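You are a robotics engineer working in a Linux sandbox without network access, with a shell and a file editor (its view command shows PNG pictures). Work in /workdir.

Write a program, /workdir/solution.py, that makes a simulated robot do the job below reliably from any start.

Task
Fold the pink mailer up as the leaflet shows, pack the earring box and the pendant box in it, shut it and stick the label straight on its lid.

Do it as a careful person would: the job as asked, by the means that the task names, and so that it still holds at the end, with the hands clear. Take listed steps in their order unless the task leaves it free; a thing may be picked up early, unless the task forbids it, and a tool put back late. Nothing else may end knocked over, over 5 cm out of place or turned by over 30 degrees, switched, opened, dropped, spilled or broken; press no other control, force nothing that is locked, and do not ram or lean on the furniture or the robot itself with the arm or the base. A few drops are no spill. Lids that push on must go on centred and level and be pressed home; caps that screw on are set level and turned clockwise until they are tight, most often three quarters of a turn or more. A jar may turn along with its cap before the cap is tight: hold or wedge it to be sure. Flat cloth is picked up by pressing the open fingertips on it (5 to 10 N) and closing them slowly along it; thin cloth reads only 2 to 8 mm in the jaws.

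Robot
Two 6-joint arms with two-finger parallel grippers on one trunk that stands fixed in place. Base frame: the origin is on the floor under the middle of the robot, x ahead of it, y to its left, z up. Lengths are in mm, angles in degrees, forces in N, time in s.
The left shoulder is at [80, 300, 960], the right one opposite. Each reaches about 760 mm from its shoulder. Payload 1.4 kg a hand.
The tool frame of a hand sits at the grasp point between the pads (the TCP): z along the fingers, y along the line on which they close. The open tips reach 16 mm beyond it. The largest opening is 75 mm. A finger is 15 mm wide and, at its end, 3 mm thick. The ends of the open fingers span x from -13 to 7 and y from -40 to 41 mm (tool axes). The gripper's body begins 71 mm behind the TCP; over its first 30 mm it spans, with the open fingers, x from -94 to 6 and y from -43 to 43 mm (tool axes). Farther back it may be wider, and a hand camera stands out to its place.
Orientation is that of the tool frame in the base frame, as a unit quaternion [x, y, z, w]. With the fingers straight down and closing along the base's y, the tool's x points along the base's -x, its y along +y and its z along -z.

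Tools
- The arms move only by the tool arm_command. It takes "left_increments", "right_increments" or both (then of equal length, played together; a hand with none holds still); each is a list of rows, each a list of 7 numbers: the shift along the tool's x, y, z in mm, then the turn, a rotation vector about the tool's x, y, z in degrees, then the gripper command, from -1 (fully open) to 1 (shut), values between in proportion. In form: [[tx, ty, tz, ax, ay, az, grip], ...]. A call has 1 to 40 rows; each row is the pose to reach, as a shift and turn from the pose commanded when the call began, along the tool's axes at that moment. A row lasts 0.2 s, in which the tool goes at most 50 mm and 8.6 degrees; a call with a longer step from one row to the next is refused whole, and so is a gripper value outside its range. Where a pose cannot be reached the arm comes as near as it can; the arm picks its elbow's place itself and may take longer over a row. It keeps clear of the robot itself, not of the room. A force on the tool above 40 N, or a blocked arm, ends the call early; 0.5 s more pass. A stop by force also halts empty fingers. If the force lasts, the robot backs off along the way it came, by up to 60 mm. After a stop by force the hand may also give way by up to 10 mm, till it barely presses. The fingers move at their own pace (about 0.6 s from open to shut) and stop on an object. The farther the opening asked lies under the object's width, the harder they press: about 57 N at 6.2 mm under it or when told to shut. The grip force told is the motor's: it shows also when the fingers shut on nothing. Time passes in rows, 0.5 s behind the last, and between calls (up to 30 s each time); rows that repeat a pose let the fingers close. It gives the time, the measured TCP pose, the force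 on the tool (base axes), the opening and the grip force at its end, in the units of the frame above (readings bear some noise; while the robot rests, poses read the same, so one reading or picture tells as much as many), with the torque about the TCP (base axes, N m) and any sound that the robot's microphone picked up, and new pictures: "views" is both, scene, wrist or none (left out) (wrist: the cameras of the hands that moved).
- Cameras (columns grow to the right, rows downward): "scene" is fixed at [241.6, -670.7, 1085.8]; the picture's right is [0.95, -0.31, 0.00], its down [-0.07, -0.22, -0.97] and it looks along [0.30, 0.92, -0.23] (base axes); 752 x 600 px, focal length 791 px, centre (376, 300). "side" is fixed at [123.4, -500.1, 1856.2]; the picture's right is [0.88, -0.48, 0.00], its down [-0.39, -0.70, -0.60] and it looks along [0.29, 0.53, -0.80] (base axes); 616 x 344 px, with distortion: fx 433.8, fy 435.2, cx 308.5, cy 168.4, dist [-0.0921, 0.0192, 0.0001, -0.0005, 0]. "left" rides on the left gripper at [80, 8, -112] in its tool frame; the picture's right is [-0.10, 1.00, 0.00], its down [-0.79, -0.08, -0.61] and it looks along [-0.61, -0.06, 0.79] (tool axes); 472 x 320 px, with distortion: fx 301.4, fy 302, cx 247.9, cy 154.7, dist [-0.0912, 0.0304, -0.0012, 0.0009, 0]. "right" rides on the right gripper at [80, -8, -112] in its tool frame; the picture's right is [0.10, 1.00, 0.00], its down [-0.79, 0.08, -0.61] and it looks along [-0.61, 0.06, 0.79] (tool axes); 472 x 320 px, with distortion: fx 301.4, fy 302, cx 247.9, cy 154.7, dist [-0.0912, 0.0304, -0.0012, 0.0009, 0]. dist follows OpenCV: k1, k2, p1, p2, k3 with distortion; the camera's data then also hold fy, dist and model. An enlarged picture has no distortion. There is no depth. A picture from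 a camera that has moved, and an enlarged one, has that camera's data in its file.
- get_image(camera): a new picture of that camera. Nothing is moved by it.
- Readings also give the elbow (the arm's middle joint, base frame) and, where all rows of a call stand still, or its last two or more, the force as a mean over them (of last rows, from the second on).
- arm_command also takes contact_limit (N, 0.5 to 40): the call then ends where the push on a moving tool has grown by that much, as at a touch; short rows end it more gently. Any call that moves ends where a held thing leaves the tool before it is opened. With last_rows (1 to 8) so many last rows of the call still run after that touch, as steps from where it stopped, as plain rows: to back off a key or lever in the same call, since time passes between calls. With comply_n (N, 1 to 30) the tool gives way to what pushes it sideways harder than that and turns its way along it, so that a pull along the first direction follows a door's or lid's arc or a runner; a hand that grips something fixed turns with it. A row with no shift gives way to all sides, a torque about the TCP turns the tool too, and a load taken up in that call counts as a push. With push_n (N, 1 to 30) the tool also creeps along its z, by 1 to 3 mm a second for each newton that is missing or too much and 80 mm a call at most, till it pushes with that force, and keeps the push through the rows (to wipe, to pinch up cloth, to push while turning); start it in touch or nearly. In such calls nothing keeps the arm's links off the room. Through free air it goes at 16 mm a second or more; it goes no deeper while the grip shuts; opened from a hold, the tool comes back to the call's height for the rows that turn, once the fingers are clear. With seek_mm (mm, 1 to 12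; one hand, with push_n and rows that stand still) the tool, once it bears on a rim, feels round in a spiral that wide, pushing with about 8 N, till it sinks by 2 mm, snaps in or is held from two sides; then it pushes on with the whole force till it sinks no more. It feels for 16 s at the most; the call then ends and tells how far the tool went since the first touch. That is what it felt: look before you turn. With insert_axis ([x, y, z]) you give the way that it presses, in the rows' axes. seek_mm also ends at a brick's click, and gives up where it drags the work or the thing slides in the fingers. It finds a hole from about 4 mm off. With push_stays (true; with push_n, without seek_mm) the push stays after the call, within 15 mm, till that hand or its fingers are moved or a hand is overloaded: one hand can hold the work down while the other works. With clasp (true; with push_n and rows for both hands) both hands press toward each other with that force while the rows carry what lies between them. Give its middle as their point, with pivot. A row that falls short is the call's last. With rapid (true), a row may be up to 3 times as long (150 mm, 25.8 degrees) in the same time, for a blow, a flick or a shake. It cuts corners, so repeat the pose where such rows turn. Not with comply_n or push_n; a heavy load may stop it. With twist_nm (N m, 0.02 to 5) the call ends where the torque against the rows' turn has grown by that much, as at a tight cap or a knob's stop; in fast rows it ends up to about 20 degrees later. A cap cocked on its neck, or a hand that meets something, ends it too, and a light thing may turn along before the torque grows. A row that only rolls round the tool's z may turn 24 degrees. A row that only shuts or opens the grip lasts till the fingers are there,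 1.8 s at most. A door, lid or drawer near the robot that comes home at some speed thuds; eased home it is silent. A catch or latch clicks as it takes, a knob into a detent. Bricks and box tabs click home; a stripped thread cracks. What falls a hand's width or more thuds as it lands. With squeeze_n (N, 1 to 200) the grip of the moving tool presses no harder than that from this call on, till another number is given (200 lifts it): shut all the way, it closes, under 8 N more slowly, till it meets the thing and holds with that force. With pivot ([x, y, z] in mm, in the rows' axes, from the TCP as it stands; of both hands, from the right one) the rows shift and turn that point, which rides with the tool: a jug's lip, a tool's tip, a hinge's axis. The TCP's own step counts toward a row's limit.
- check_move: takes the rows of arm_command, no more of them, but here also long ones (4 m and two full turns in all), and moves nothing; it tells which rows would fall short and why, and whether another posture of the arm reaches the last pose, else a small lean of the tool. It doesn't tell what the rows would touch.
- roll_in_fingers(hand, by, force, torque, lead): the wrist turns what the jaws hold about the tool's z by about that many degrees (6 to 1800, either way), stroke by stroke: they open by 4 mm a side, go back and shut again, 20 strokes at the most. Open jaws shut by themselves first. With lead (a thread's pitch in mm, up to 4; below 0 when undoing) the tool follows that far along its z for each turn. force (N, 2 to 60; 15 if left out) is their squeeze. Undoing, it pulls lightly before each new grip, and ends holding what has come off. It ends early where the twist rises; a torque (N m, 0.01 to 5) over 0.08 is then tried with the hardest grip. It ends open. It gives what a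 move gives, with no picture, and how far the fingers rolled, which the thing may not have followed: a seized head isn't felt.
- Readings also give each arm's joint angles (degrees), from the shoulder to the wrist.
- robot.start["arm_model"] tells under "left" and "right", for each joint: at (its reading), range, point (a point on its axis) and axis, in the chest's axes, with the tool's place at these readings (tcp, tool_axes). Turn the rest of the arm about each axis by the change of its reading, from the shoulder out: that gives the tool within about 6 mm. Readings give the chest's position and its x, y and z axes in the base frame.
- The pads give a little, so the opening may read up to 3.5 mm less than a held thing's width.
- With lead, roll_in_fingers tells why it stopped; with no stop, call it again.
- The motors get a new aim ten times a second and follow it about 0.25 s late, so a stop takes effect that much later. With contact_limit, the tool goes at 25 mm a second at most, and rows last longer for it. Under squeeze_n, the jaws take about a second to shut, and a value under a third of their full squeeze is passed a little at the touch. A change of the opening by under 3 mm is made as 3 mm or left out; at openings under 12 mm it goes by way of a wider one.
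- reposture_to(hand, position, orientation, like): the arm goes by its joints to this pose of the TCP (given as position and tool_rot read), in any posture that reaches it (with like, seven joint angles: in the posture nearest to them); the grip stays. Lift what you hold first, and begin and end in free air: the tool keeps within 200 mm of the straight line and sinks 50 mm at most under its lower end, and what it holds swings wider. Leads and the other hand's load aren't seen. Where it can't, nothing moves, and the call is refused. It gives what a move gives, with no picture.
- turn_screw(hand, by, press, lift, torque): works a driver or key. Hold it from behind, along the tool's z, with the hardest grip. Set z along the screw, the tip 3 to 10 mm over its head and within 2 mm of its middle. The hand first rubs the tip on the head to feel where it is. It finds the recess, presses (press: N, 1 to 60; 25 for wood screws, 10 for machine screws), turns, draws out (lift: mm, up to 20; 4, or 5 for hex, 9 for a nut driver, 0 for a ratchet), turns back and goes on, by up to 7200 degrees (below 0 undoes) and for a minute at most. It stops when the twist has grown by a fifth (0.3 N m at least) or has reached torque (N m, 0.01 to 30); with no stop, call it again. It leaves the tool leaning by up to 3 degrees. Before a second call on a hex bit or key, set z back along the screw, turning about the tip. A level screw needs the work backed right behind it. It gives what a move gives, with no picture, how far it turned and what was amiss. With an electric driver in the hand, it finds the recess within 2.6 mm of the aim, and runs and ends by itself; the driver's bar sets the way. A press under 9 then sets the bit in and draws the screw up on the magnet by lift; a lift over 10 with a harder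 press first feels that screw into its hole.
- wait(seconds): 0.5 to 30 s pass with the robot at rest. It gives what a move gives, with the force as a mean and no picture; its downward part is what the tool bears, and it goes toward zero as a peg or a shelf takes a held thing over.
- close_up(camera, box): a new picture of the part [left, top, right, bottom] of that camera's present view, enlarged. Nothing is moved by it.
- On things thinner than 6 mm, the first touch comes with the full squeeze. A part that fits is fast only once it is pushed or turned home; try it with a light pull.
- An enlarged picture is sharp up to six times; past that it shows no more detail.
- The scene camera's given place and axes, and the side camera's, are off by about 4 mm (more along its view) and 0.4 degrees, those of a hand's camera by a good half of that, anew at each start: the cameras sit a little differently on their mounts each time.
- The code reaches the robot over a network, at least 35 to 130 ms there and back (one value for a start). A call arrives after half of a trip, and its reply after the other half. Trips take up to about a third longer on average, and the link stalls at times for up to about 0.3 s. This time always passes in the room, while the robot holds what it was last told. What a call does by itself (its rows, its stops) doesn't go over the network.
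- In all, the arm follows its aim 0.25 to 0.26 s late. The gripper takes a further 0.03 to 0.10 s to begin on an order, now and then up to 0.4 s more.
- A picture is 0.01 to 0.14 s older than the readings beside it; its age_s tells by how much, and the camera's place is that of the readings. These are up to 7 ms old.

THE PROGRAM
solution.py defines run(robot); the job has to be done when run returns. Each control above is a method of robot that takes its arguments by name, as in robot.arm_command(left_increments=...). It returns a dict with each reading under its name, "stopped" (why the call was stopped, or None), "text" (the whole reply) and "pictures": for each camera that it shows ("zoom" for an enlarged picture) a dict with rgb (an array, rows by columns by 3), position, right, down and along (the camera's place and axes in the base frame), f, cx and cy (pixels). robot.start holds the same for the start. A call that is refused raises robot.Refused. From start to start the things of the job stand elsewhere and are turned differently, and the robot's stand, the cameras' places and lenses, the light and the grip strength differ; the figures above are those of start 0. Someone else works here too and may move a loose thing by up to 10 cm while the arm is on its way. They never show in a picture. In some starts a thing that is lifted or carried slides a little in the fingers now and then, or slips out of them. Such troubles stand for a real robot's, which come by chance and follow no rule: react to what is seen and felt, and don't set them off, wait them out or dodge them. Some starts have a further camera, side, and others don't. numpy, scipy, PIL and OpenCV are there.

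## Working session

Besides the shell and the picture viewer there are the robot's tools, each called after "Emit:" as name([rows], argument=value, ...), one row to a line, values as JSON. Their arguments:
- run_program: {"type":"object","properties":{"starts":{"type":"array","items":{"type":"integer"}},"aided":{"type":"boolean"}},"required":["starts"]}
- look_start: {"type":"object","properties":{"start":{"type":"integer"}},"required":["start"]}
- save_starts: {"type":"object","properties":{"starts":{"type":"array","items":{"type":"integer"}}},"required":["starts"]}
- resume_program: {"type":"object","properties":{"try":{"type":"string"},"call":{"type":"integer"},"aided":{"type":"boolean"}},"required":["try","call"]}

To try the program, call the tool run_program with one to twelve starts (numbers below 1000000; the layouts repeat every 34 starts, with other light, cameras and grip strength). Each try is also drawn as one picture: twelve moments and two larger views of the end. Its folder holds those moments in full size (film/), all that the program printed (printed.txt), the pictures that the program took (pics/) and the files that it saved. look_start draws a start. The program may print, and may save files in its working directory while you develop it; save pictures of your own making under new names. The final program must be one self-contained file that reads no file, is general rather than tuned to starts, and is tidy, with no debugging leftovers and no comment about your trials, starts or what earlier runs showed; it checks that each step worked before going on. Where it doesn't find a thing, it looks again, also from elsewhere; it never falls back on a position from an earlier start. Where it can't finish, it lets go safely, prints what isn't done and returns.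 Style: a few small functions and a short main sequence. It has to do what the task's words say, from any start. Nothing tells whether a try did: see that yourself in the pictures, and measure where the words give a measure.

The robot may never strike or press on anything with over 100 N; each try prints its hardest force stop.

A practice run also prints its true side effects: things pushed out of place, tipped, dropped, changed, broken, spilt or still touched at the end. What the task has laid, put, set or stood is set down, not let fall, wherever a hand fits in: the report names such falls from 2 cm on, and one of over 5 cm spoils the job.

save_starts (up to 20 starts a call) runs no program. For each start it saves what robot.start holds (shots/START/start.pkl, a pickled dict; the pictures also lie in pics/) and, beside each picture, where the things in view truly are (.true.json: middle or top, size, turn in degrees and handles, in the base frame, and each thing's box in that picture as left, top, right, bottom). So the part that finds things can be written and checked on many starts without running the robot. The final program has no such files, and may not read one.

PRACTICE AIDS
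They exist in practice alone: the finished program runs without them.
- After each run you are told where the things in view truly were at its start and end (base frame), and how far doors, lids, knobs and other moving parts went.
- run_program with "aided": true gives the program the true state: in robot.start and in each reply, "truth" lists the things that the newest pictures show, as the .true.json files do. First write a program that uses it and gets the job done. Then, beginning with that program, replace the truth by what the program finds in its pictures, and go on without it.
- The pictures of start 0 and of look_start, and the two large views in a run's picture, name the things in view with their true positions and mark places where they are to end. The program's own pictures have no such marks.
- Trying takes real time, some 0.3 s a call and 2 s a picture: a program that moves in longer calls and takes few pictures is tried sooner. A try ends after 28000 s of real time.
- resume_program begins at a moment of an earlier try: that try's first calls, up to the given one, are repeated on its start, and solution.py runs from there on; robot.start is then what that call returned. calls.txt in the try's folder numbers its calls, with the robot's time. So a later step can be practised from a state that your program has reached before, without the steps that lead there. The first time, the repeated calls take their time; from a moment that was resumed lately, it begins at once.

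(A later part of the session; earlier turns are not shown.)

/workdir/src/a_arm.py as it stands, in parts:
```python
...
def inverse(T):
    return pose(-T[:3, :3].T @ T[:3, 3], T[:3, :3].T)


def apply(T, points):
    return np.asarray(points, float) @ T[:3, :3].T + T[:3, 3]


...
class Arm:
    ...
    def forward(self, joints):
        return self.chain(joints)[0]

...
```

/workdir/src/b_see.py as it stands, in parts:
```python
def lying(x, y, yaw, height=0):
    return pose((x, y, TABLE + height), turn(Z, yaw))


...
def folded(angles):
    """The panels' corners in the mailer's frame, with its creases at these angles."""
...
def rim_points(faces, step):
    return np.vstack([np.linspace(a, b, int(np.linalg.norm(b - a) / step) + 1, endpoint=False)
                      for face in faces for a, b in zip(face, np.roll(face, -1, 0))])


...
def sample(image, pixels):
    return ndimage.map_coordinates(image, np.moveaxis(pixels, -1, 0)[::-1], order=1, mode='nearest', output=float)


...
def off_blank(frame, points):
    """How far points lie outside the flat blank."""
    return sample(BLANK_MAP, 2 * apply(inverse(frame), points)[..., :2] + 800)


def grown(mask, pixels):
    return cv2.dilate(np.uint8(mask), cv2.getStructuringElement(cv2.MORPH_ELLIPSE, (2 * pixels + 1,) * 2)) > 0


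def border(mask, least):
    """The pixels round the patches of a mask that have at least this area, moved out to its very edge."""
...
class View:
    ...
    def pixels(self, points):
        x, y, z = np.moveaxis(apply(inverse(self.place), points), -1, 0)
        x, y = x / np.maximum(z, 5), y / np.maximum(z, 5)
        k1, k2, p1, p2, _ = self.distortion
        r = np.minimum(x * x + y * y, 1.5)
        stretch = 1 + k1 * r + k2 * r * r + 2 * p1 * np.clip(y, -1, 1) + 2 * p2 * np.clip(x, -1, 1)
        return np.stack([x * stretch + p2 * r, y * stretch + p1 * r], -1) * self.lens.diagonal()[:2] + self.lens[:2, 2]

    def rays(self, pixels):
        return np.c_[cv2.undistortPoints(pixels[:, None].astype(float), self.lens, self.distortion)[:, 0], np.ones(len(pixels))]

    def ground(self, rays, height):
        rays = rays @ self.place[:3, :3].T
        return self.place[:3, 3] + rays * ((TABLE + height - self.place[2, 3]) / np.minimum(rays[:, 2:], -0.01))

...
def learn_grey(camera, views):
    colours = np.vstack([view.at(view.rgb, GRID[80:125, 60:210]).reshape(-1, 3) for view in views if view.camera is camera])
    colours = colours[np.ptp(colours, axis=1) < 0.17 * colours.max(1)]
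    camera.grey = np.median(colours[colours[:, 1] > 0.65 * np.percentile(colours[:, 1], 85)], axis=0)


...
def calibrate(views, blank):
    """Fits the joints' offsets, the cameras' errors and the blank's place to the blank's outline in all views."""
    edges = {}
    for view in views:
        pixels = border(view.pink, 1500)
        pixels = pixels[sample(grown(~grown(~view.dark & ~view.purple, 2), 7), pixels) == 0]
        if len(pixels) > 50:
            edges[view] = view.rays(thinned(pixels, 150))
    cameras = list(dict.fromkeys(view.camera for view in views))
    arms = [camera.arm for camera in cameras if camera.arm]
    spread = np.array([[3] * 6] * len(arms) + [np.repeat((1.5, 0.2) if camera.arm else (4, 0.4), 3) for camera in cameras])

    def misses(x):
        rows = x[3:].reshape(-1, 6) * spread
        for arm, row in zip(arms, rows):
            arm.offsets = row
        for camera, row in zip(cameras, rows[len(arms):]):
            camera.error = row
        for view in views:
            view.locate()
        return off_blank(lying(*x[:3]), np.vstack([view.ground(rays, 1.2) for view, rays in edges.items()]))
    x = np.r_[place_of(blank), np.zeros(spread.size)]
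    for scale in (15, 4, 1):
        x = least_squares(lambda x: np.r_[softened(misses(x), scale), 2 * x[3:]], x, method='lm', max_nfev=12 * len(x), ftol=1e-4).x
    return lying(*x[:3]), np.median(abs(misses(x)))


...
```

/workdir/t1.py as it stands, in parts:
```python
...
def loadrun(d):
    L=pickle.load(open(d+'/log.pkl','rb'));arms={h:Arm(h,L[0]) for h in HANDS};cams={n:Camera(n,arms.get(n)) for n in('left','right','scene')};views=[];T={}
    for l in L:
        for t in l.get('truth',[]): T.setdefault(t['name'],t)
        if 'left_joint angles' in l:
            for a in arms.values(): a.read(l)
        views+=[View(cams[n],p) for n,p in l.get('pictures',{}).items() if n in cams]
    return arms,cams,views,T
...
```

```bash
cd /workdir && sed -i "s/method='lm', max_nfev=12 \* len(x), ftol=1e-4/max_nfev=25, ftol=1e-5/" src/b_see.py && python t1.py
```

```text
start10 0.79 [-3. -5.  0.] [-12.92   5.84   0.76] 1.07 0.6 5.0
    [-0.4  -0.47  2.54  0.81  0.6   0.54] [ 0.35  0.24 -0.1   1.66 -0.9  -0.08] [ 1.5  1.4 -3.1 -0.3 -0.  -0.1] [ 1.9 -2.5  1.4 -0.  -0.2 -0.3]
start11 0.8 [-5.  0. -0.] [-9.77 -0.44  0.8 ] 1.38 0.6 2.7
    [-0.48 -0.69  1.17  0.95 -0.27  3.87] [ 0.9  -0.51  1.48 -0.62  1.75  2.36] [-0.8 -2.1 -4.   0.   0.2  0.1] [ 1.8  0.1  3.3  0.1  0.  -0. ]
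start16 0.75 [0. 4. 1.] [-12.87 -14.2   -2.22] 1.16 0.6 2.3
    [ 2.57  0.09  0.09 -1.76 -0.67  0.76] [-1.99  0.19  0.6   4.05  2.38 -0.54] [-0.9 -1.2 -4.5 -0.1  0.1  0.1] [ 0.5 -1.6 -3.2 -0.3 -0.  -0. ]
start29 0.78 [-15.  12.  -0.] [ 5.44 -6.29 -0.8 ] 0.92 0.5 3.2
    [ 1.18 -0.43  0.58 -3.2   0.2  -1.02] [-0.86  0.88  0.05  0.25  0.49  2.18] [-3.3  2.7 -2.7 -0.4  0.   0.2] [-3.   0.   0.5 -0.3  0.1  0.2]
start5 0.77 [ 3. -4.  3.] [-12.54  -0.62  -0.57] 0.98 0.5 3.6
    [ 0.76 -0.32  1.03  0.62  0.86 -0.09] [ 0.29  0.69  0.32  2.43  0.79 -3.8 ] [ 0.8  1.  -4.  -0.4 -0.  -0.1] [ 0.1  1.5 -5.3 -0.   0.3  0.2]
start7 0.78 [-4.  6. -1.] [-10.11  -3.5   -0.14] 0.94 0.5 5.7
    [ 1.12 -0.19  1.39 -1.08  1.55 -0.03] [ 0.02 -0.6   0.99  1.49  1.64  3.12] [ 1.4 -1.1  0.4 -0.2 -0.2 -0.2] [ 0.1 -1.3 -2.2 -0.  -0.   0. ]
start8 0.74 [-3.  3. -1.] [  1.41 -13.96  -1.17] 1.31 0.5 3.2
    [ 1.38 -0.4   1.3  -4.14 -0.33  5.47] [-1.97  0.52  0.52  0.59 -0.81 -0.67] [ 1.6  2.7 -7.5 -0.6  0.1 -0.1] [-3.8 -0.4 -1.  -0.5  0.1  0.3]
start9 0.82 [-8. 18. -2.] [ 0.36 -8.48 -0.27] 0.99 0.5 3.2
    [ 1.19 -0.18  0.41 -2.84  0.4  -0.87] [-0.46 -0.07  0.87 -0.33  1.59 -3.17] [-3.3  0.6 -6.3 -0.5 -0.1  0.1] [-1.2  1.4 -2.8 -0.4  0.1  0.1]
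```

```bash
cd /workdir && cat > t2.py <<'E'
from t1 import *
arms,cams,views,T=loadrun('runs/070_start9')
for c in cams.values(): learn_grey(c,views)
m=T['pink mailer'];M=lying(*m['centre'][:2],m['yaw']);M2,e=calibrate(views,M)
ims=[]
for v in views:
    px=border(v.pink,1500);px=px[sample(grown(~grown(~v.dark&~v.purple,2),7),px)==0]
    if len(px)<10: continue
    r=off_blank(M2,v.ground(v.rays(px),1.2));a=v.camera.arm
    print(v.camera.name,len(px),np.percentile(r,[10,50,90]),a and (inverse(a.forward(v.joints))@v.given)[:3,3])
    im=np.uint8(v.rgb[...,::-1]).copy()
    for p in px: im[int(p[1]+.5),int(p[0]+.5)]=(0,255,0)
    for p in v.pixels(apply(M2,rim_points(folded({}),6))): cv2.circle(im,tuple(np.int32(p.round())),1,(255,0,0),-1)
    if v.camera.name=='left': ims.append(im)
cv2.imwrite('v/a.jpg',np.vstack([np.hstack(ims[i:i+3]) for i in(0,3,6)]))
E
python t2.py
```

```text
scene 890 [ -1.26   0.61 214.42] None
right 225 [-0.85  0.12  1.59] [  79.02   -7.45 -111.09]
left 595 [-2.06 -0.1   1.23] [  79.68    7.57 -112.03]
left 193 [-3.06  2.54  5.36] [  79.61    7.82 -111.72]
right 233 [-0.63  1.05  2.5 ] [  79.32   -8.12 -111.22]
left 159 [-4.04 -0.45  2.58] [  79.59    7.77 -111.92]
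left 182 [-1.14 -0.2   0.99] [  79.53    8.13 -111.81]
right 158 [-2.27 -0.53  0.86] [  79.32   -7.53 -111.05]
left 171 [-0.26  0.8   1.87] [  79.91    7.48 -112.5 ]
right 213 [-1.36 -0.19  0.84] [  80.07   -7.48 -111.78]
left 560 [-1.64 -0.    2.69] [  79.89    7.89 -111.93]
right 512 [-1.67  0.04  1.05] [  79.17   -7.42 -111.61]
scene 887 [ -1.31   0.53 213.48] None
left 531 [-2.    1.19  2.89] [  79.89    7.81 -111.8 ]
right 495 [-0.94  0.18  1.84] [  78.89   -7.18 -111.8 ]
left 268 [-1.39  0.06  1.76] [  79.14    7.46 -111.34]
right 278 [-1.27  0.42  3.36] [  79.51   -7.16 -110.79]
left 365 [-2.59  0.34  4.36] [  78.95    7.68 -112.08]
right 449 [-2.12  1.26  4.08] [  79.65   -8.46 -111.72]
left 451 [-2.25 -0.56  0.83] [  80.05    8.05 -112.16]
right 444 [-1.33 -0.02  0.96] [  79.55   -7.37 -111.21]
left 564 [ -1.63   0.24 145.88] [  79.99    7.22 -111.84]
right 622 [ -1.72   0.77 136.04] [  79.84   -7.89 -111.3 ]
left 303 [-2.63  0.14  1.71] [  79.65    7.29 -111.96]
right 461 [-1.43  0.09  1.23] [  79.48   -8.61 -111.15]
scene 894 [ -1.33   0.56 213.92] None
```

View /workdir/v/a.jpg

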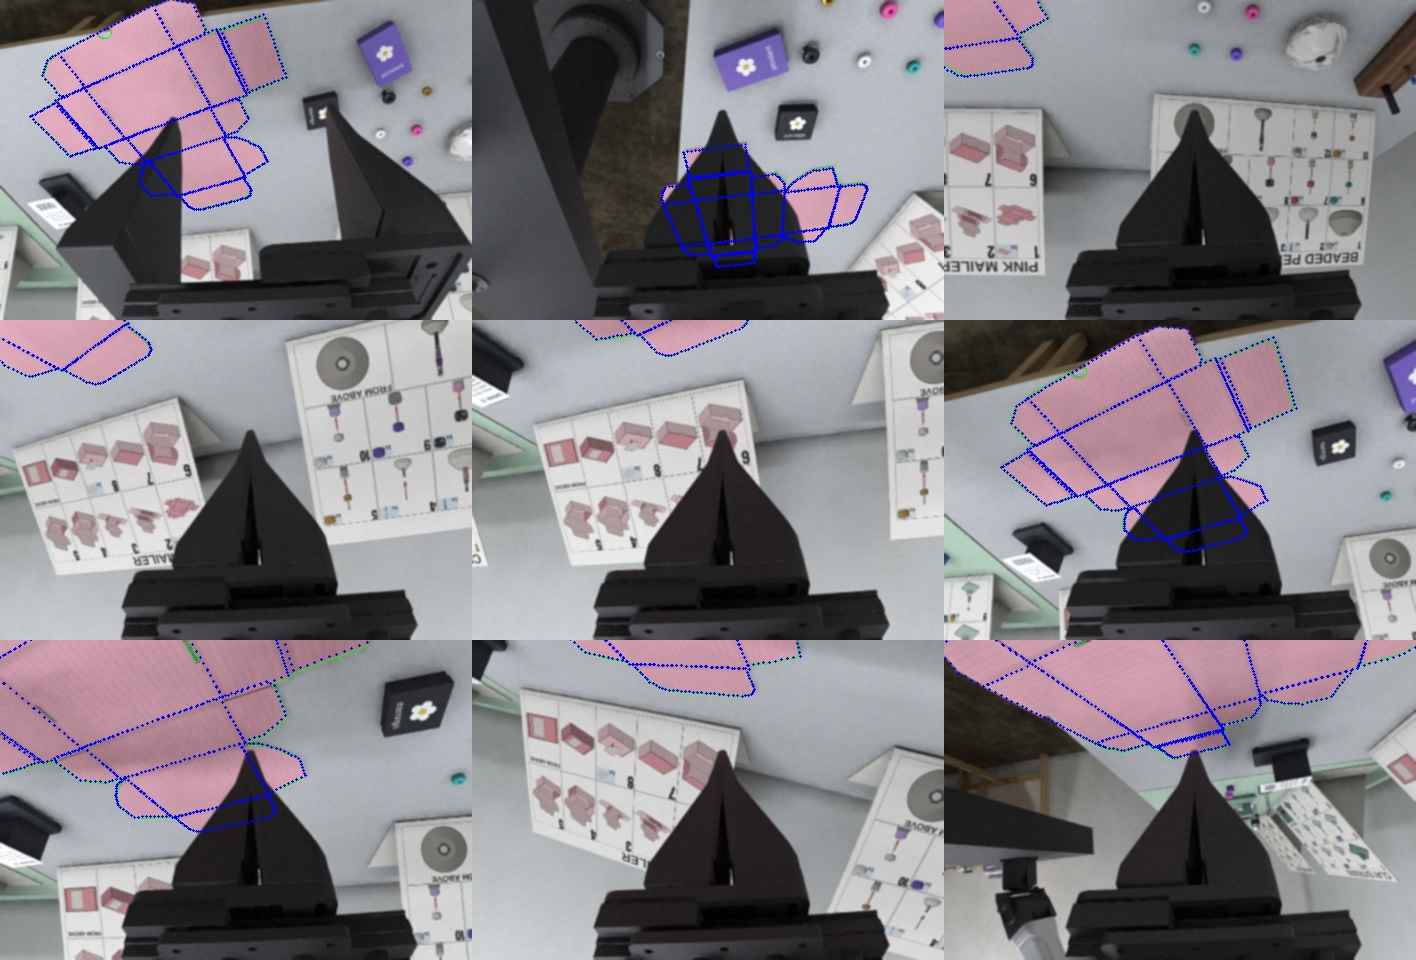

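```bash
cd /workdir && ls runs/*/fit.pkl; python cal1.py $(dirname $(ls runs/*/fit.pkl)) | cut -c1-230; cat cal2.py | head -30
```

```text
runs/004_start9/fit.pkl
[-0.05 -0.38  0.2 ] [-0.11 -0.92  0.4  -0.4   0.5   1.  ] [10.86  5.13  0.33]
[-0.42 -0.33  0.49] [-0.07 -1.24  0.9  -0.82 -0.86 -1.  ] [10.98  5.    0.16]
[0.23 0.34 0.26] [ 0.19  1.4  -0.96  1.26  0.61  1.06] [8.63 5.02 0.65]
[ 0.14 -0.39 -0.14] [-0.15 -1.45  1.43 -1.72  0.62 -0.7 ] [11.62  5.07  0.22]
[-0.09 -0.23 -0.34] [-0.43  1.56 -0.75  0.63 -1.55 -1.15] [8.25 4.94 0.59]
[-0.06  0.08 -0.08] [-0.46  0.79 -0.58  0.21  0.75  0.71] [6.8  5.   0.73]
[-0.08  0.1   0.24] [-0.26 -1.04  0.68 -1.24 -0.81  0.73] [11.04  5.11  0.26]
[ 0.29 -0.14 -0.03] [-0.36  1.41 -0.64  0.86 -0.99 -0.99] [8.75 4.92 0.8 ]
[ 0.13  0.04 -0.21] [-0.12 -0.92  1.1  -1.45  0.99  1.03] [8.34 5.07 0.42]
[ 0.47 -0.14  0.16] [-0.38 -1.35  1.26 -1.03 -1.31 -1.45] [7.07 4.9  1.  ]
[0.28 0.06 0.32] [-0.03 -1.18  0.67 -1.01  0.78  0.79] [10.16  5.17  0.52]
[ 0.51 -0.15  0.38] [ 0.26  0.72 -0.72 -0.77  0.52  0.8 ] [9.94 4.94 0.31]
left off rms [1.57 2.06 1.95 0.34 0.3  0.37] [ 1.31 -2.67  3.26 -3.39  1.18 -0.43]
left off+mount rms [1.2  1.31 1.43 0.29 0.38 0.4 ] [ 1.22 -1.65  2.79 -3.69  1.26 -0.47] [-2.13  1.97 -4.12 -2.82 -0.78 -0.  ]
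left off+mount+flex rms [1.16 1.02 0.87 0.34 0.41 0.38] [ 1.24 -3.9   5.71 -3.5   1.27 -0.47] [-1.66 -0.08 -1.8  -3.36 -1.6  -0.64] [-0.    0.19 -0.61  0.75  1.66 -0.01]
left off+mount+flex+lash rms [1.02 0.95 0.86 0.32 0.4  0.29] [ 1.21 -4.13  4.34 -3.65  1.18 -0.52] [-1.49  0.67 -2.08 -3.01 -0.95 -0.24] [-0.    0.21 -0.28  0.58  1.51 -0.  ] [0.12 0.13 0.14 0.14 0.1  0.17]
left o+m+f+gravlash rms [1.19 1.02 0.88 0.34 0.41 0.38] [ 1.24 -1.95  2.6  -1.37  1.27 -0.46] [-1.56 -0.12 -1.78 -3.27 -1.59 -0.65] [-0.    0.19 -0.51  0.87  1.23 -0.01] [ 0.   -1.95  2.6  -2.19  0.05 -0.23]
left all rms [1.04 0.99 0.85 0.32 0.4  0.29] [ 1.22 -2.08  2.1  -2.62  1.18 -0.52] [-1.43  0.64 -2.04 -2.92 -0.97 -0.26] [-0.    0.21 -0.25  0.65  2.05 -0.  ] [0.11 0.13 0.14 0.13 0.1  0.18] [ 0.   -2.08  2.1  -1.07 -0.07 -0.08]
right off rms [1.58 1.32 1.07 0.26 0.23 0.27] [ 0.6   0.33 -0.59  0.55  1.86 -2.4 ]
right off+mount rms [1.17 1.15 1.03 0.29 0.23 0.27] [ 0.62  0.19 -0.3   0.36  1.87 -2.42] [-0.9   1.22  0.73  0.08  0.8   0.65]
right off+mount+flex rms [0.99 1.01 0.91 0.24 0.25 0.27] [ 0.61 -0.07 -1.03  0.33  1.83 -2.43] [-0.5   0.22  1.74 -0.08  0.12  0.03] [0.   0.02 0.1  0.78 0.71 0.03]
right off+mount+flex+lash rms [0.81 0.73 0.64 0.19 0.21 0.14] [ 0.58 -0.3  -0.8   0.26  1.77 -2.43] [-0.56  0.26  2.03 -0.01 -0.24 -0.29] [0.   0.03 0.09 0.67 0.68 0.01] [0.19 0.1  0.03 0.05 0.09 0.21]
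right o+m+f+gravlash rms [1.01 0.95 0.9  0.25 0.23 0.27] [ 0.62 -0.01 -0.38 -0.31  1.84 -2.42] [-0.55  0.2   1.73 -0.13  0.02 -0.05] [-0.    0.01  0.05  0.6   0.28  0.03] [-0.   -0.01 -0.38  0.73  0.08  0.57]
right all rms [0.79 0.67 0.64 0.21 0.2  0.14] [ 0.58 -0.13 -0.31 -0.24  1.77 -2.43] [-0.63  0.32  1.98  0.03 -0.3  -0.33] [-0.    0.02  0.06  0.55  0.27  0.01] [0.19 0.1  0.03 0.05 0.09 0.21] [ 0.   -0.13 -0.31  0.55  0.07  0.14]
from cal1 import *
am,c,yaw,out=pickle.load(open(sys.argv[1]+'/fit.pkl','rb'))
for h in('left','right'):
    E=[o for o in out if o[0]==h];K=Kin(am[h],np.array(E[0][1]['chest position']))
    A=[];B=[];pq=None
    for _,l,p,e,I in E:
        q=np.array(l[h+'_joint angles'])[J];qc=K.ik(l['cmd'][h],q);F,P,Ax=K.fk(q,1)
        tau=np.cross(Ax,(F[:3,3]-P)/1000)@l[h+'_wrist_force']+Ax@l[h+'_torque']
        if pq is not None and h=='left': print(np.round(qc-pq),q-qc,tau)
        pq=q;A.append(q-qc);B.append(tau)
    A=np.radians(A);B=np.array(B);print('kp',(A*B).sum(0)/(A*A).sum(0))
```

```bash
cd /workdir && ls && cat src/a_arm.py
```

```text
cal0.py
cal1.py
cal2.py
col.py
dry.py
e10.py
e11.py
e12.py
e13.py
e14.py
e15.py
e16.py
e17.py
e8.py
e9.py
err.py
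g1.py
geo.py
geo0.py
hand.py
last.sh
lay.py
lg.py
mk.sh
mont.py
old
ov.py
pics
rect.py
runs
shape.py
shots
solution.py
src
start0
state.py
summ.py
t1.py
t2.py
tips.py
tucksim.py
v
from dataclasses import dataclass, field, replace
from functools import cached_property

import cv2
import numpy as np
from scipy import ndimage
from scipy.optimize import least_squares
from scipy.spatial.transform import Rotation

HANDS = ('left', 'right')
TABLE = 740.0
X, Y, Z = np.eye(3)
JOINTS = [0, 1, 3, 4, 5, 6]
STIFFNESS = np.array([80, 80, 80, 10, 10, 10.0])
FRICTION_LAG = np.array([0.25, 1.1, 0.75, 0.9, 0.7, 0.75])
STRAIGHT_ELBOW = 33
WRIST = np.array([-44.05, 0, -166.3])
SHOULDER, UPPER_ARM, FOREARM, WRIST_LINK = 40.9 + 20j, 264, 245 + 60j, 74
SAG = np.array([0, 0.2, 0.25, 0, 0, 0])


def unit(v):
    v = np.asarray(v, float)
    return v / np.linalg.norm(v, axis=-1, keepdims=True)


def turn(axis, degrees):
    return cv2.Rodrigues(np.asarray(axis, float) * np.radians(degrees))[0]


def turn_of(R):
    return Rotation.from_matrix(R[:3, :3]).as_rotvec(degrees=True)


def pose(position=(0, 0, 0), R=np.eye(3)):
    T = np.eye(4)
    T[:3, :3], T[:3, 3] = R, position
    return T


def inverse(T):
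    return pose(-T[:3, :3].T @ T[:3, 3], T[:3, :3].T)


def apply(T, points):
    return np.asarray(points, float) @ T[:3, :3].T + T[:3, 3]


def shifted(T, shift):
    return pose(T[:3, 3] + shift, T[:3, :3])


def between(A, B, t):
    return pose(A[:3, 3] * (1 - t) + B[:3, 3] * t, A[:3, :3] @ turn(turn_of(inverse(A) @ B), t))


def apart(A, B):
    return np.linalg.norm(A[:3, 3] - B[:3, 3]), np.linalg.norm(turn_of(inverse(A) @ B))


def pointing(heading, pitch, roll=0):
    """Tool axes with the fingers raised by pitch from straight down toward heading."""
    return turn(Z, heading) @ turn(Y, -pitch) @ np.diag([-1.0, 1, -1]) @ turn(Z, roll)


@dataclass
class Way:
    """A waypoint: the point tip of the tool lies at point and pushes with push. speed is in mm a row, None for brisk."""
    point: np.ndarray
    R: np.ndarray
    opening: float
    tip: np.ndarray
    push: np.ndarray = field(default_factory=lambda: np.zeros(3))
    speed: float = None

    @property
    def tool(self):
        return pose(self.point - self.R @ self.tip, self.R)

    def raised(self, height):
        return replace(self, point=self.point + Z * height, push=np.zeros(3), speed=None)

    def toward(self, end):
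        """The rows from here to end."""
        length = np.linalg.norm(end.point - apply(self.tool, end.tip))
        size = max(length, 0.5 * abs(end.opening - self.opening))
        rotation = turn_of(self.R.T @ end.R)
        least = max(np.linalg.norm(rotation) / 4.5, np.linalg.norm(end.push - self.push) / 2.5)
        if end.speed:
            shares = np.linspace(0, 1, int(max(size / end.speed, least)) + 2)[1:]
        else:
            shares = 0.5 - 0.5 * np.cos(np.linspace(0, np.pi, int(max(0.9 * np.sqrt(size), size / 23, least)) + 2)[1:])
        return [Way(self.point + t * (end.point - self.point), self.R @ turn(rotation, t),
                    self.opening + t * (end.opening - self.opening), self.tip + t * (end.tip - self.tip),
                    self.push + t * (end.push - self.push)) for t in shares]


def way(frame, point, R, opening=0, finger=0, push=(0, 0, 0), speed=None):
    """A waypoint of a fingertip, given in a frame. In a mirrored frame it is the mirror image."""
    flip = np.sign(np.linalg.det(frame))
    return Way(apply(frame, point), frame[:3, :3] @ R @ np.diag([1, flip, 1]), opening,
               np.array([6.5, flip * finger * opening / 2, 16]), frame[:3, :3] @ push, speed)


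class Arm:
    """One arm's kinematics. Its true joint angles are those that it reads plus offsets."""

    def __init__(self, name, start):
        model, chest = start['arm_model'][name], np.array(start['chest position'])
        self.name = name
        self.side = 1 if name == 'right' else -1
        self.zero = np.array(model['at'])[JOINTS]
        self.points = np.array(model['point'])[JOINTS] + chest
        self.axes = unit(np.array(model['axis'])[JOINTS])
        self.low, self.high = np.array(model['range'])[JOINTS].T
        self.low[2] = STRAIGHT_ELBOW
        self.tool = pose(np.array(model['tcp']) + chest, Rotation.from_matrix(np.transpose(model['tool_axes'])).as_matrix())
        self.offsets = np.zeros(6)
        self.read(start)
        self.rest(min(75.0, self.width))

    def read(self, reply):
        self.joints = np.array(reply[self.name + '_joint angles'])[JOINTS]
        self.width = reply[self.name + '_width']
        self.force = np.array(reply[self.name + '_wrist_force'])

    def rest(self, opening):
        self.aim, self.trend = self.joints.copy(), np.zeros(6)
        self.goal = self.joints + self.offsets
        self.at = Way(self.pose[:3, 3], self.pose[:3, :3], opening, np.zeros(3))

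    @property
    def pose(self):
        return self.forward(self.joints + self.offsets)

    @property
    def fingertip(self):
        return apply(self.pose, self.at.tip)

    def chain(self, joints):
        R, t, points, axes = np.eye(3), np.zeros(3), np.empty((6, 3)), np.empty((6, 3))
        for i, angle in enumerate(joints - self.zero):
            points[i], axes[i] = R @ self.points[i] + t, R @ self.axes[i]
            R = R @ turn(self.axes[i], angle)
            t = points[i] - R @ self.points[i]
        return pose(t, R) @ self.tool, points, axes

    def forward(self, joints):
        return self.chain(joints)[0]

    def solve(self, target):
        """The true joint angles for a tool pose, and how many degrees they keep from their limits."""
        x, y, z = apply(target, WRIST) - self.points[0]
        heading = np.degrees(np.arctan2(y, x))
        R = turn(Z, -heading) @ target[:3, :3] * (-1, 1, -1)
        pitch, side, roll = np.arctan2(R[0, 2], R[2, 2]), np.arcsin(R[1, 2]), -np.arctan2(R[1, 0], R[1, 1])
        span = complex(z, np.hypot(x, y)) - SHOULDER + WRIST_LINK * np.exp(1j * pitch)
        bend = np.arccos(np.clip((abs(span) ** 2 - UPPER_ARM ** 2 - abs(FOREARM) ** 2) / (2 * UPPER_ARM * abs(FOREARM)), -1, 1))
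        shoulder = np.angle(span / (UPPER_ARM + abs(FOREARM) * np.exp(1j * bend)))
        elbow = bend + np.angle(FOREARM)
        joints = np.degrees([0, shoulder, elbow, pitch - shoulder - elbow, self.side * side, self.side * roll]) + (self.side * heading, 0, 0, 180, 90, 0)
        return joints, min((joints - self.offsets - self.low).min(), (self.high + self.offsets - joints).min())

    def aim_for(self, joints, row):
        """The joint command that takes the soft, sticky arm to the true angles joints with the row's push."""
        self.trend = np.clip(self.trend + (joints - self.goal) / 0.1, -1, 1)
        self.goal, self.at = joints, row
        T, points, axes = self.chain(joints)
        give = np.degrees(np.cross(axes, apply(T, row.tip) - points) @ row.push / 1000 / STIFFNESS)
        give /= max(1, *np.divide(apart(T, self.forward(joints + give)), (70, 13)))
        return np.r_[joints - self.offsets + FRICTION_LAG * self.trend - SAG + give, row.opening]

    def follow(self, ways):
        for end in ways:
            for row in self.at.toward(end):
                joints, room = self.solve(row.tool)
                if room < 1:
                    unreachable(self, row, joints, room)
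                yield self.aim_for(joints, row)


class Body:
    def __init__(self, robot):
        self.robot = robot
        self.left, self.right = self.arms = [Arm(hand, robot.start) for hand in HANDS]

    def hear(self, reply):
        for arm in self.arms:
            arm.read(reply)
        self.reply = reply

    def send(self, aims, **options):
        """Plays rows of joint commands and openings, by arm. False if the robot stopped short."""
        rows = {arm: [np.r_[arm.aim, aims[arm][0][6]]] for arm in aims}
        for k in range(max(map(len, aims.values()))):
            ends = {arm: (rows[arm][-1], aim[min(k, len(aim) - 1)]) for arm, aim in aims.items()}
            size = max(max(np.divide(apart(arm.forward(a[:6]), arm.forward(b[:6])), (44, 7.6))) for arm, (a, b) in ends.items())
            for arm in aims:
                rows[arm] += list(np.linspace(*ends[arm], int(size) + 2)[1:])
        for first in range(1, max(map(len, rows.values())), 40):
            call = {}
            for arm in aims:
                part, back = rows[arm][first:first + 40], inverse(arm.forward(arm.aim))
                steps = [(back @ arm.forward(row[:6]), np.clip(1 - row[6] / 37.5, -1, 1)) for row in part]
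                call[arm.name + '_increments'] = [np.r_[T[:3, 3], turn_of(T), grip].tolist() for T, grip in steps]
                arm.aim = part[-1][:6]
            self.hear(self.robot.arm_command(**call, **options))
            if self.reply['stopped']:
                for arm in self.arms:
                    arm.rest(arm.at.opening)
                return False
        return True

    def go(self, arm, *ways, **options):
        return self.send({arm: list(arm.follow(ways))}, **options)

    def together(self, ways):
        """Both arms at once, each to its waypoint."""
        return self.send({arm: list(arm.follow([end])) for arm, end in zip(self.arms, ways)})

    def wait(self, seconds):
        self.hear(self.robot.wait(seconds=seconds))
```

```bash
cd /workdir && cat src/c_fold.py
```

```text
INNER, OUTER = 1, -1


def own(frame, arm):
    """The frame with its first axis toward the arm's own side."""
    return frame @ np.diag([arm.side, 1, 1, 1])


def ahead(pitch=30, lean=0):
    return turn(Y, lean) @ pointing(90, pitch)


def spoke(angle):
    return np.array([np.cos(np.radians(angle)), 0, np.sin(np.radians(angle))])


def rise(body, arm, height=110):
    body.go(arm, replace(arm.at, push=np.zeros(3)), arm.at.raised(max(0, TABLE + height - arm.at.point[2])))


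def hop(body, arm, end, height=110):
    """Over everything to a waypoint."""
    body.go(arm, replace(arm.at, push=np.zeros(3)), *(w.raised(max(0, TABLE + height - w.point[2])) for w in (arm.at, end)), end)


def park(body, arm, mailer):
    hop(body, arm, way(own(mailer, arm), (235, -15, 110), ahead(40, 22)))


def hold(body, arm, frame, u, v, R=pointing(140, 30), opening=0, force=15):
    hop(body, arm, way(frame, (u, v, 12), R, opening))
    body.go(arm, way(frame, (u, v, 1), R, opening, speed=2.5), way(frame, (u, v, 1), R, opening, push=-force * Z, speed=3))


def carried(grip, motion, **changes):
    return replace(grip, point=apply(motion, grip.point), R=motion[:3, :3] @ grip.R, **changes)


def short_of(grip, up, back):
    return replace(grip, point=grip.point + up * Z - back * grip.R[:, 2], push=np.zeros(3), speed=None)


def pinch(body, arm, grip, up=45, back=25):
    """Takes a standing wall between the fingers and shuts them on it."""
    hop(body, arm, short_of(grip, up, back))
    body.go(arm, grip, *[replace(grip, opening=0, speed=4)] * 4)
    note('pinched %.1f' % arm.width)
    return 0.5 < arm.width < 9


def let_go(body, arm, up=55, back=25, opening=32):
    body.go(arm, replace(arm.at, push=np.zeros(3)), *[replace(arm.at, opening=opening, push=np.zeros(3), speed=4)] * 2)
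    body.go(arm, short_of(arm.at, up, back))


def carry(body, arm, mailer, goal):
    grip = arm.at.raised(1.5)
    body.go(arm, *(carried(grip, between(mailer, goal, t) @ inverse(mailer), speed=10) for t in np.linspace(0, 1, 6)))


def pry(body, arm, hinge, radius):
    """Lifts a flat flap by the friction of a fingertip on its edge. The flap lies along the first axis of hinge."""
    R = ahead(22, -12)
    hop(body, arm, way(hinge, (radius + 11, 0, 10), R))
    body.go(arm, way(hinge, (radius + 10, 0, 2), R, speed=3), way(hinge, (radius + 8, 0, -1), R, push=-3 * Z, speed=2.5),
            *[way(hinge, (radius - 2, 0, -1), R, push=(-5.5, 0, -3), speed=2)] * 2)
    t = apply(np.linalg.inv(hinge), arm.fingertip).round(1)
    body.go(arm, way(hinge, (radius - 2, 0, -1), R, push=(-3.5, 0, -3), speed=2),
            *(way(hinge, radius * spoke(a), ahead(22, min(-12, -4 - 0.65 * a)), push=-3.5 * spoke(a) + (a > 3) * spoke(a + 90), speed=3)
              for a in range(3, 40, 9)))
    note('pried %s' % t, hinge, arm)
    body.go(arm, way(hinge, (radius + 18) * spoke(33), R, speed=6))


def crease(body, arm, hinge, radius, seconds, effort, pitch=30):
    """Takes a lifted flap by its edge, turns it right over and presses it flat."""
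    R = ahead(pitch, 2)
    body.go(arm, way(hinge, (radius + 22) * spoke(25), R), way(hinge, (radius + 14, 0, 8), R), way(hinge, (radius + 11, 0, 2), R, speed=2.5),
            way(hinge, (radius - 2, 0, 2), R, push=-2.5 * X, speed=3))
    note('under', hinge, arm)
    body.go(arm, *(way(hinge, radius * spoke(a) - 10 * spoke(max(a, 90)), ahead(pitch, a / 8), speed=4 + a / 40,
                       push=-np.clip(5 - a / 15, 0, 2.5) * spoke(a) + (0.5 + effort * a / 160) * spoke(a + 90)) for a in range(16, 161, 12)))
    note('swept', hinge, arm)
    R = ahead(pitch, 20)
    body.go(arm, way(hinge, (14 - radius, 0, 4), R, push=-6 * Z, speed=3))
    body.wait(seconds)
    body.go(arm, *(way(hinge, (radius - 8) * spoke(a), R, speed=8) for a in (150, 120, 90)), way(hinge, (radius + 10) * spoke(65), R, speed=8))
    note('creased', hinge, arm)


def pinch_fold(body, arm, hinge, start, pitch):
    """Leads a flap round its upright hinge with one finger and pinches it flat. It turns from the first axis to the second."""
    def at(x, y, opening, speed=8):
        return way(hinge, (x, y, 0), pointing(180, pitch), opening, finger=-1, speed=speed)
    hop(body, arm, at(*start, 0, None))
    body.go(arm, at(32, -21, 0), at(35, 6, 20), at(22, 26, 40), at(2, 33, 46), at(-16, 29, 40))
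    note('round', hinge, arm)
    body.go(arm, at(-24, 15, 22), *[at(-26, 0, 0)] * 3)
    note('flat %.1f' % arm.width, hinge, arm)
    body.go(arm, at(-22, 21, 26), at(-3, 31, 42), at(22, 26, 50))
    rise(body, arm)
    note('free', hinge, arm)


def back_ear(frame, angle, pitch, point, opening, lean=0, **more):
    return way(frame, np.array([77.5, 51, 1]) + turn(X, angle) @ (0, *point), ahead(pitch, lean), opening, **more)


def raise_back(body, first, second, frame):
    for arm, point, angles, pitch in ((first, (25, 14), (0, 48), 8), (second, (16, 24), (48, 92), -42)):
        side = own(frame, arm)
        pinch(body, arm, back_ear(side, angles[0], pitch + angles[0], point, 34))
        if arm is second:
            let_go(body, first)
            park(body, first, frame)
        body.go(arm, *(back_ear(side, a, pitch + a, point, 0, speed=5) for a in np.linspace(*angles, 5)[1:]))
        note('back up', side, arm)


def tilt(body, arm, frame, angle, force=0):
    """Rocks the pinched mailer about its bottom edge on the arm's side."""
    edge = pose(apply(own(frame, arm), (81, 0, 0)))
    body.go(arm, carried(arm.at, edge @ pose(R=turn(frame[:3, 1], angle * arm.side)) @ inverse(edge), push=-force * Z, speed=3))


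def roll_side(body, arm, holder, mailer):
    frame = own(mailer, arm)

    def at(u, z, lean, opening, speed=6, **more):
        return way(frame, (80.8 + u, 0, z), ahead(40, lean), opening, INNER, speed=speed, **more)
    hop(body, arm, at(138, 8, 22, 0, None))
    tilt(body, holder, mailer, 8, 3)
    note('tilted')
    body.go(arm, at(108, 8, 22, 0))
    tilt(body, holder, mailer, -8, 9)
    body.go(arm, at(104, 14, 22, 0), at(90, 43, 22, 0), at(56, 77, 22, 0), at(13, 92, 22, 25), at(-30, 85, 22, 50),
            at(-45, 62, 20, 52), at(-39, 38, 15, 46))
    note('roll', frame, arm)
    let_go(body, holder)
    park(body, holder, mailer)
    note('alone', frame, arm)
    body.go(arm, at(-33, 22, 5, 40), at(-24, 12, 0, 30, 4), at(-24, 12, 0, 30), at(-3, 14, 0, 7, 3), *[at(-2.4, 14, 0, 0)] * 4)
    note('pinched %.1f' % arm.width, frame, arm)
    body.go(arm, *[at(-2.4, 14, 0, 0)] * 3, at(-2.4, 8, 0, 0, 1, push=-6 * Z), squeeze_n=2)
    note('seated %.1f' % arm.width, frame, arm)
    body.go(arm, *[at(-2.4, 8, 0, 0)] * 3, squeeze_n=200)


def lid_frame(mailer, angle=0):
    """The lid's hinge, with the third axis along the lid and the second out of its outer face."""
    return mailer @ pose((0, 51, 0.75), turn(X, -8)) @ pose((0, 0, 58.4), turn(X, angle))


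def tuck_frame(mailer, lid, angle):
    return lid_frame(mailer, lid) @ pose((0, 0, 99.6), turn(X, angle))


def fold_wing(body, arm, holder, mailer):
    hinge = lid_frame(own(mailer, arm), 8) @ pose((72.5, 0, 62)) @ np.diag([1, -1, 1, 1])
    hop(body, arm, way(hinge, (90, -25, 0), pointing(180, 55)))
    pinch(body, holder, way(lid_frame(own(mailer, holder), 8), (42, 0, 83), pointing(180, 53), 60), 5, 95)
    pinch_fold(body, arm, hinge, (70, -25), 55)
    let_go(body, holder, 5, 95)


def behind(arm, mailer, u, v, z, **more):
    return way(own(mailer, arm), (u, v, z), turn(X, -37) @ pointing(180, 60), **more)


def bend_tuck(body, arm, holder, mailer):
    """Creases the tuck flap and the lid only so far that both keep their spring."""
    def at(lid, angle, back=0, down=0, opening=0):
        grip = way(tuck_frame(own(mailer, arm), lid, angle), (48, 0, 30), pointing(180, 50), opening, speed=5)
        return replace(grip, push=mailer[:3, :3] @ (0, back, -down))
    hop(body, arm, short_of(at(0, 0, opening=60), 5, 60))
    pinch(body, holder, way(own(mailer, holder), (45, -51, 40), pointing(180, 45), 30))
    body.go(holder, replace(holder.at, push=-7 * Z))
    pinch(body, arm, at(0, 0, opening=60), 5, 60)
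    body.go(arm, at(-12, 20, 3.4, 1), at(-24, 55, 3.4, 2), at(-34, 102, 3.3, 3))
    n('tuck bent', arm, holder)
    body.go(arm, at(-12, 70, 0.5, 0.5), at(5, 62, -1), at(22, 54, -1.2), at(3, 58))
    let_go(body, arm, 0, 50, 24)
    park(body, arm, mailer)
    let_go(body, holder, 30, 50)
    n('tuck free', arm, holder)


def tuck_in(body, arm, brace, mailer):
    """Shuts the lid with the fingers astride its front crease: one bends the tuck flap, the other leads the lid."""
    frame = own(mailer, arm)

    def astride(front, rear, force, speed=4):
        lean = np.degrees(np.arctan2(*np.subtract(rear, front)[:0:-1]))
        return way(frame, front, turn(X, lean) @ pointing(180, 54), np.linalg.norm(np.subtract(rear, front)), 1, -force * Z, speed)

    def at(hinge, lid, angle, on_tuck, on_lid, clear=0, force=3.3, speed=4):
        top = pose((0, hinge, 59), turn(X, lid))
        return astride(apply(top @ pose((0, 0, 99.6), turn(X, angle)), (0, 1, on_tuck)), apply(top, (0, 1 + clear, on_lid)), force, speed)
    hop(body, arm, at(59, -6, 54, 42, 116, 19, 0, None), 205)
    for step in ((58, 6, 64, 41, 92, 11, 0.8), (54, 16, 78, 38, 79, 0, 1.2), (51, 26, 96, 36, 66, 0, 2.3), (52, 40, 108, 34, 60, 0, 2.8), (52, 55, 112, 31, 56), (52, 70, 112, 28, 54), (52, 80, 108, 18, 52)):
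        body.go(arm, at(*step))
        n(step[:3], arm, brace)
    body.go(arm, astride((0, -52, 76), (0, -5, 67), 3.3))
    n('off', arm, brace)
    body.go(arm, astride((0, -55, 66), (0, -12, 59), 4), astride((0, -45, 62), (0, -30, 59), 5))
    n('shut', arm, brace)


def move_box(body, arm, source, mailer, place, pitch, height=85):
    def at(frame, height, opening, **more):
        return way(frame, (0, 2, height), ahead(pitch), opening, **more)
    goal = mailer @ place
    hop(body, arm, at(source, 35, 75))
    body.go(arm, at(source, 8, 75, speed=5), at(source, 3, 75, speed=2.5), *[at(source, 3, 0, speed=8)] * 3, squeeze_n=25)
    note('gripped %.1f' % arm.width, source, arm)
    hop(body, arm, at(mailer @ pose((-170, -15, 0)) @ place, height, 0), height)
    body.go(arm, at(mailer @ pose((0, -12, 0)) @ place, height, 0), at(goal, 70, 0), at(goal, 20, 0, speed=5))
    body.go(arm, at(goal, 4, 0, speed=2.5, push=-2 * Z), *[at(goal, 4, arm.width + 10, speed=20)] * 4)
    note('set', goal, arm)
    rise(body, arm)
```

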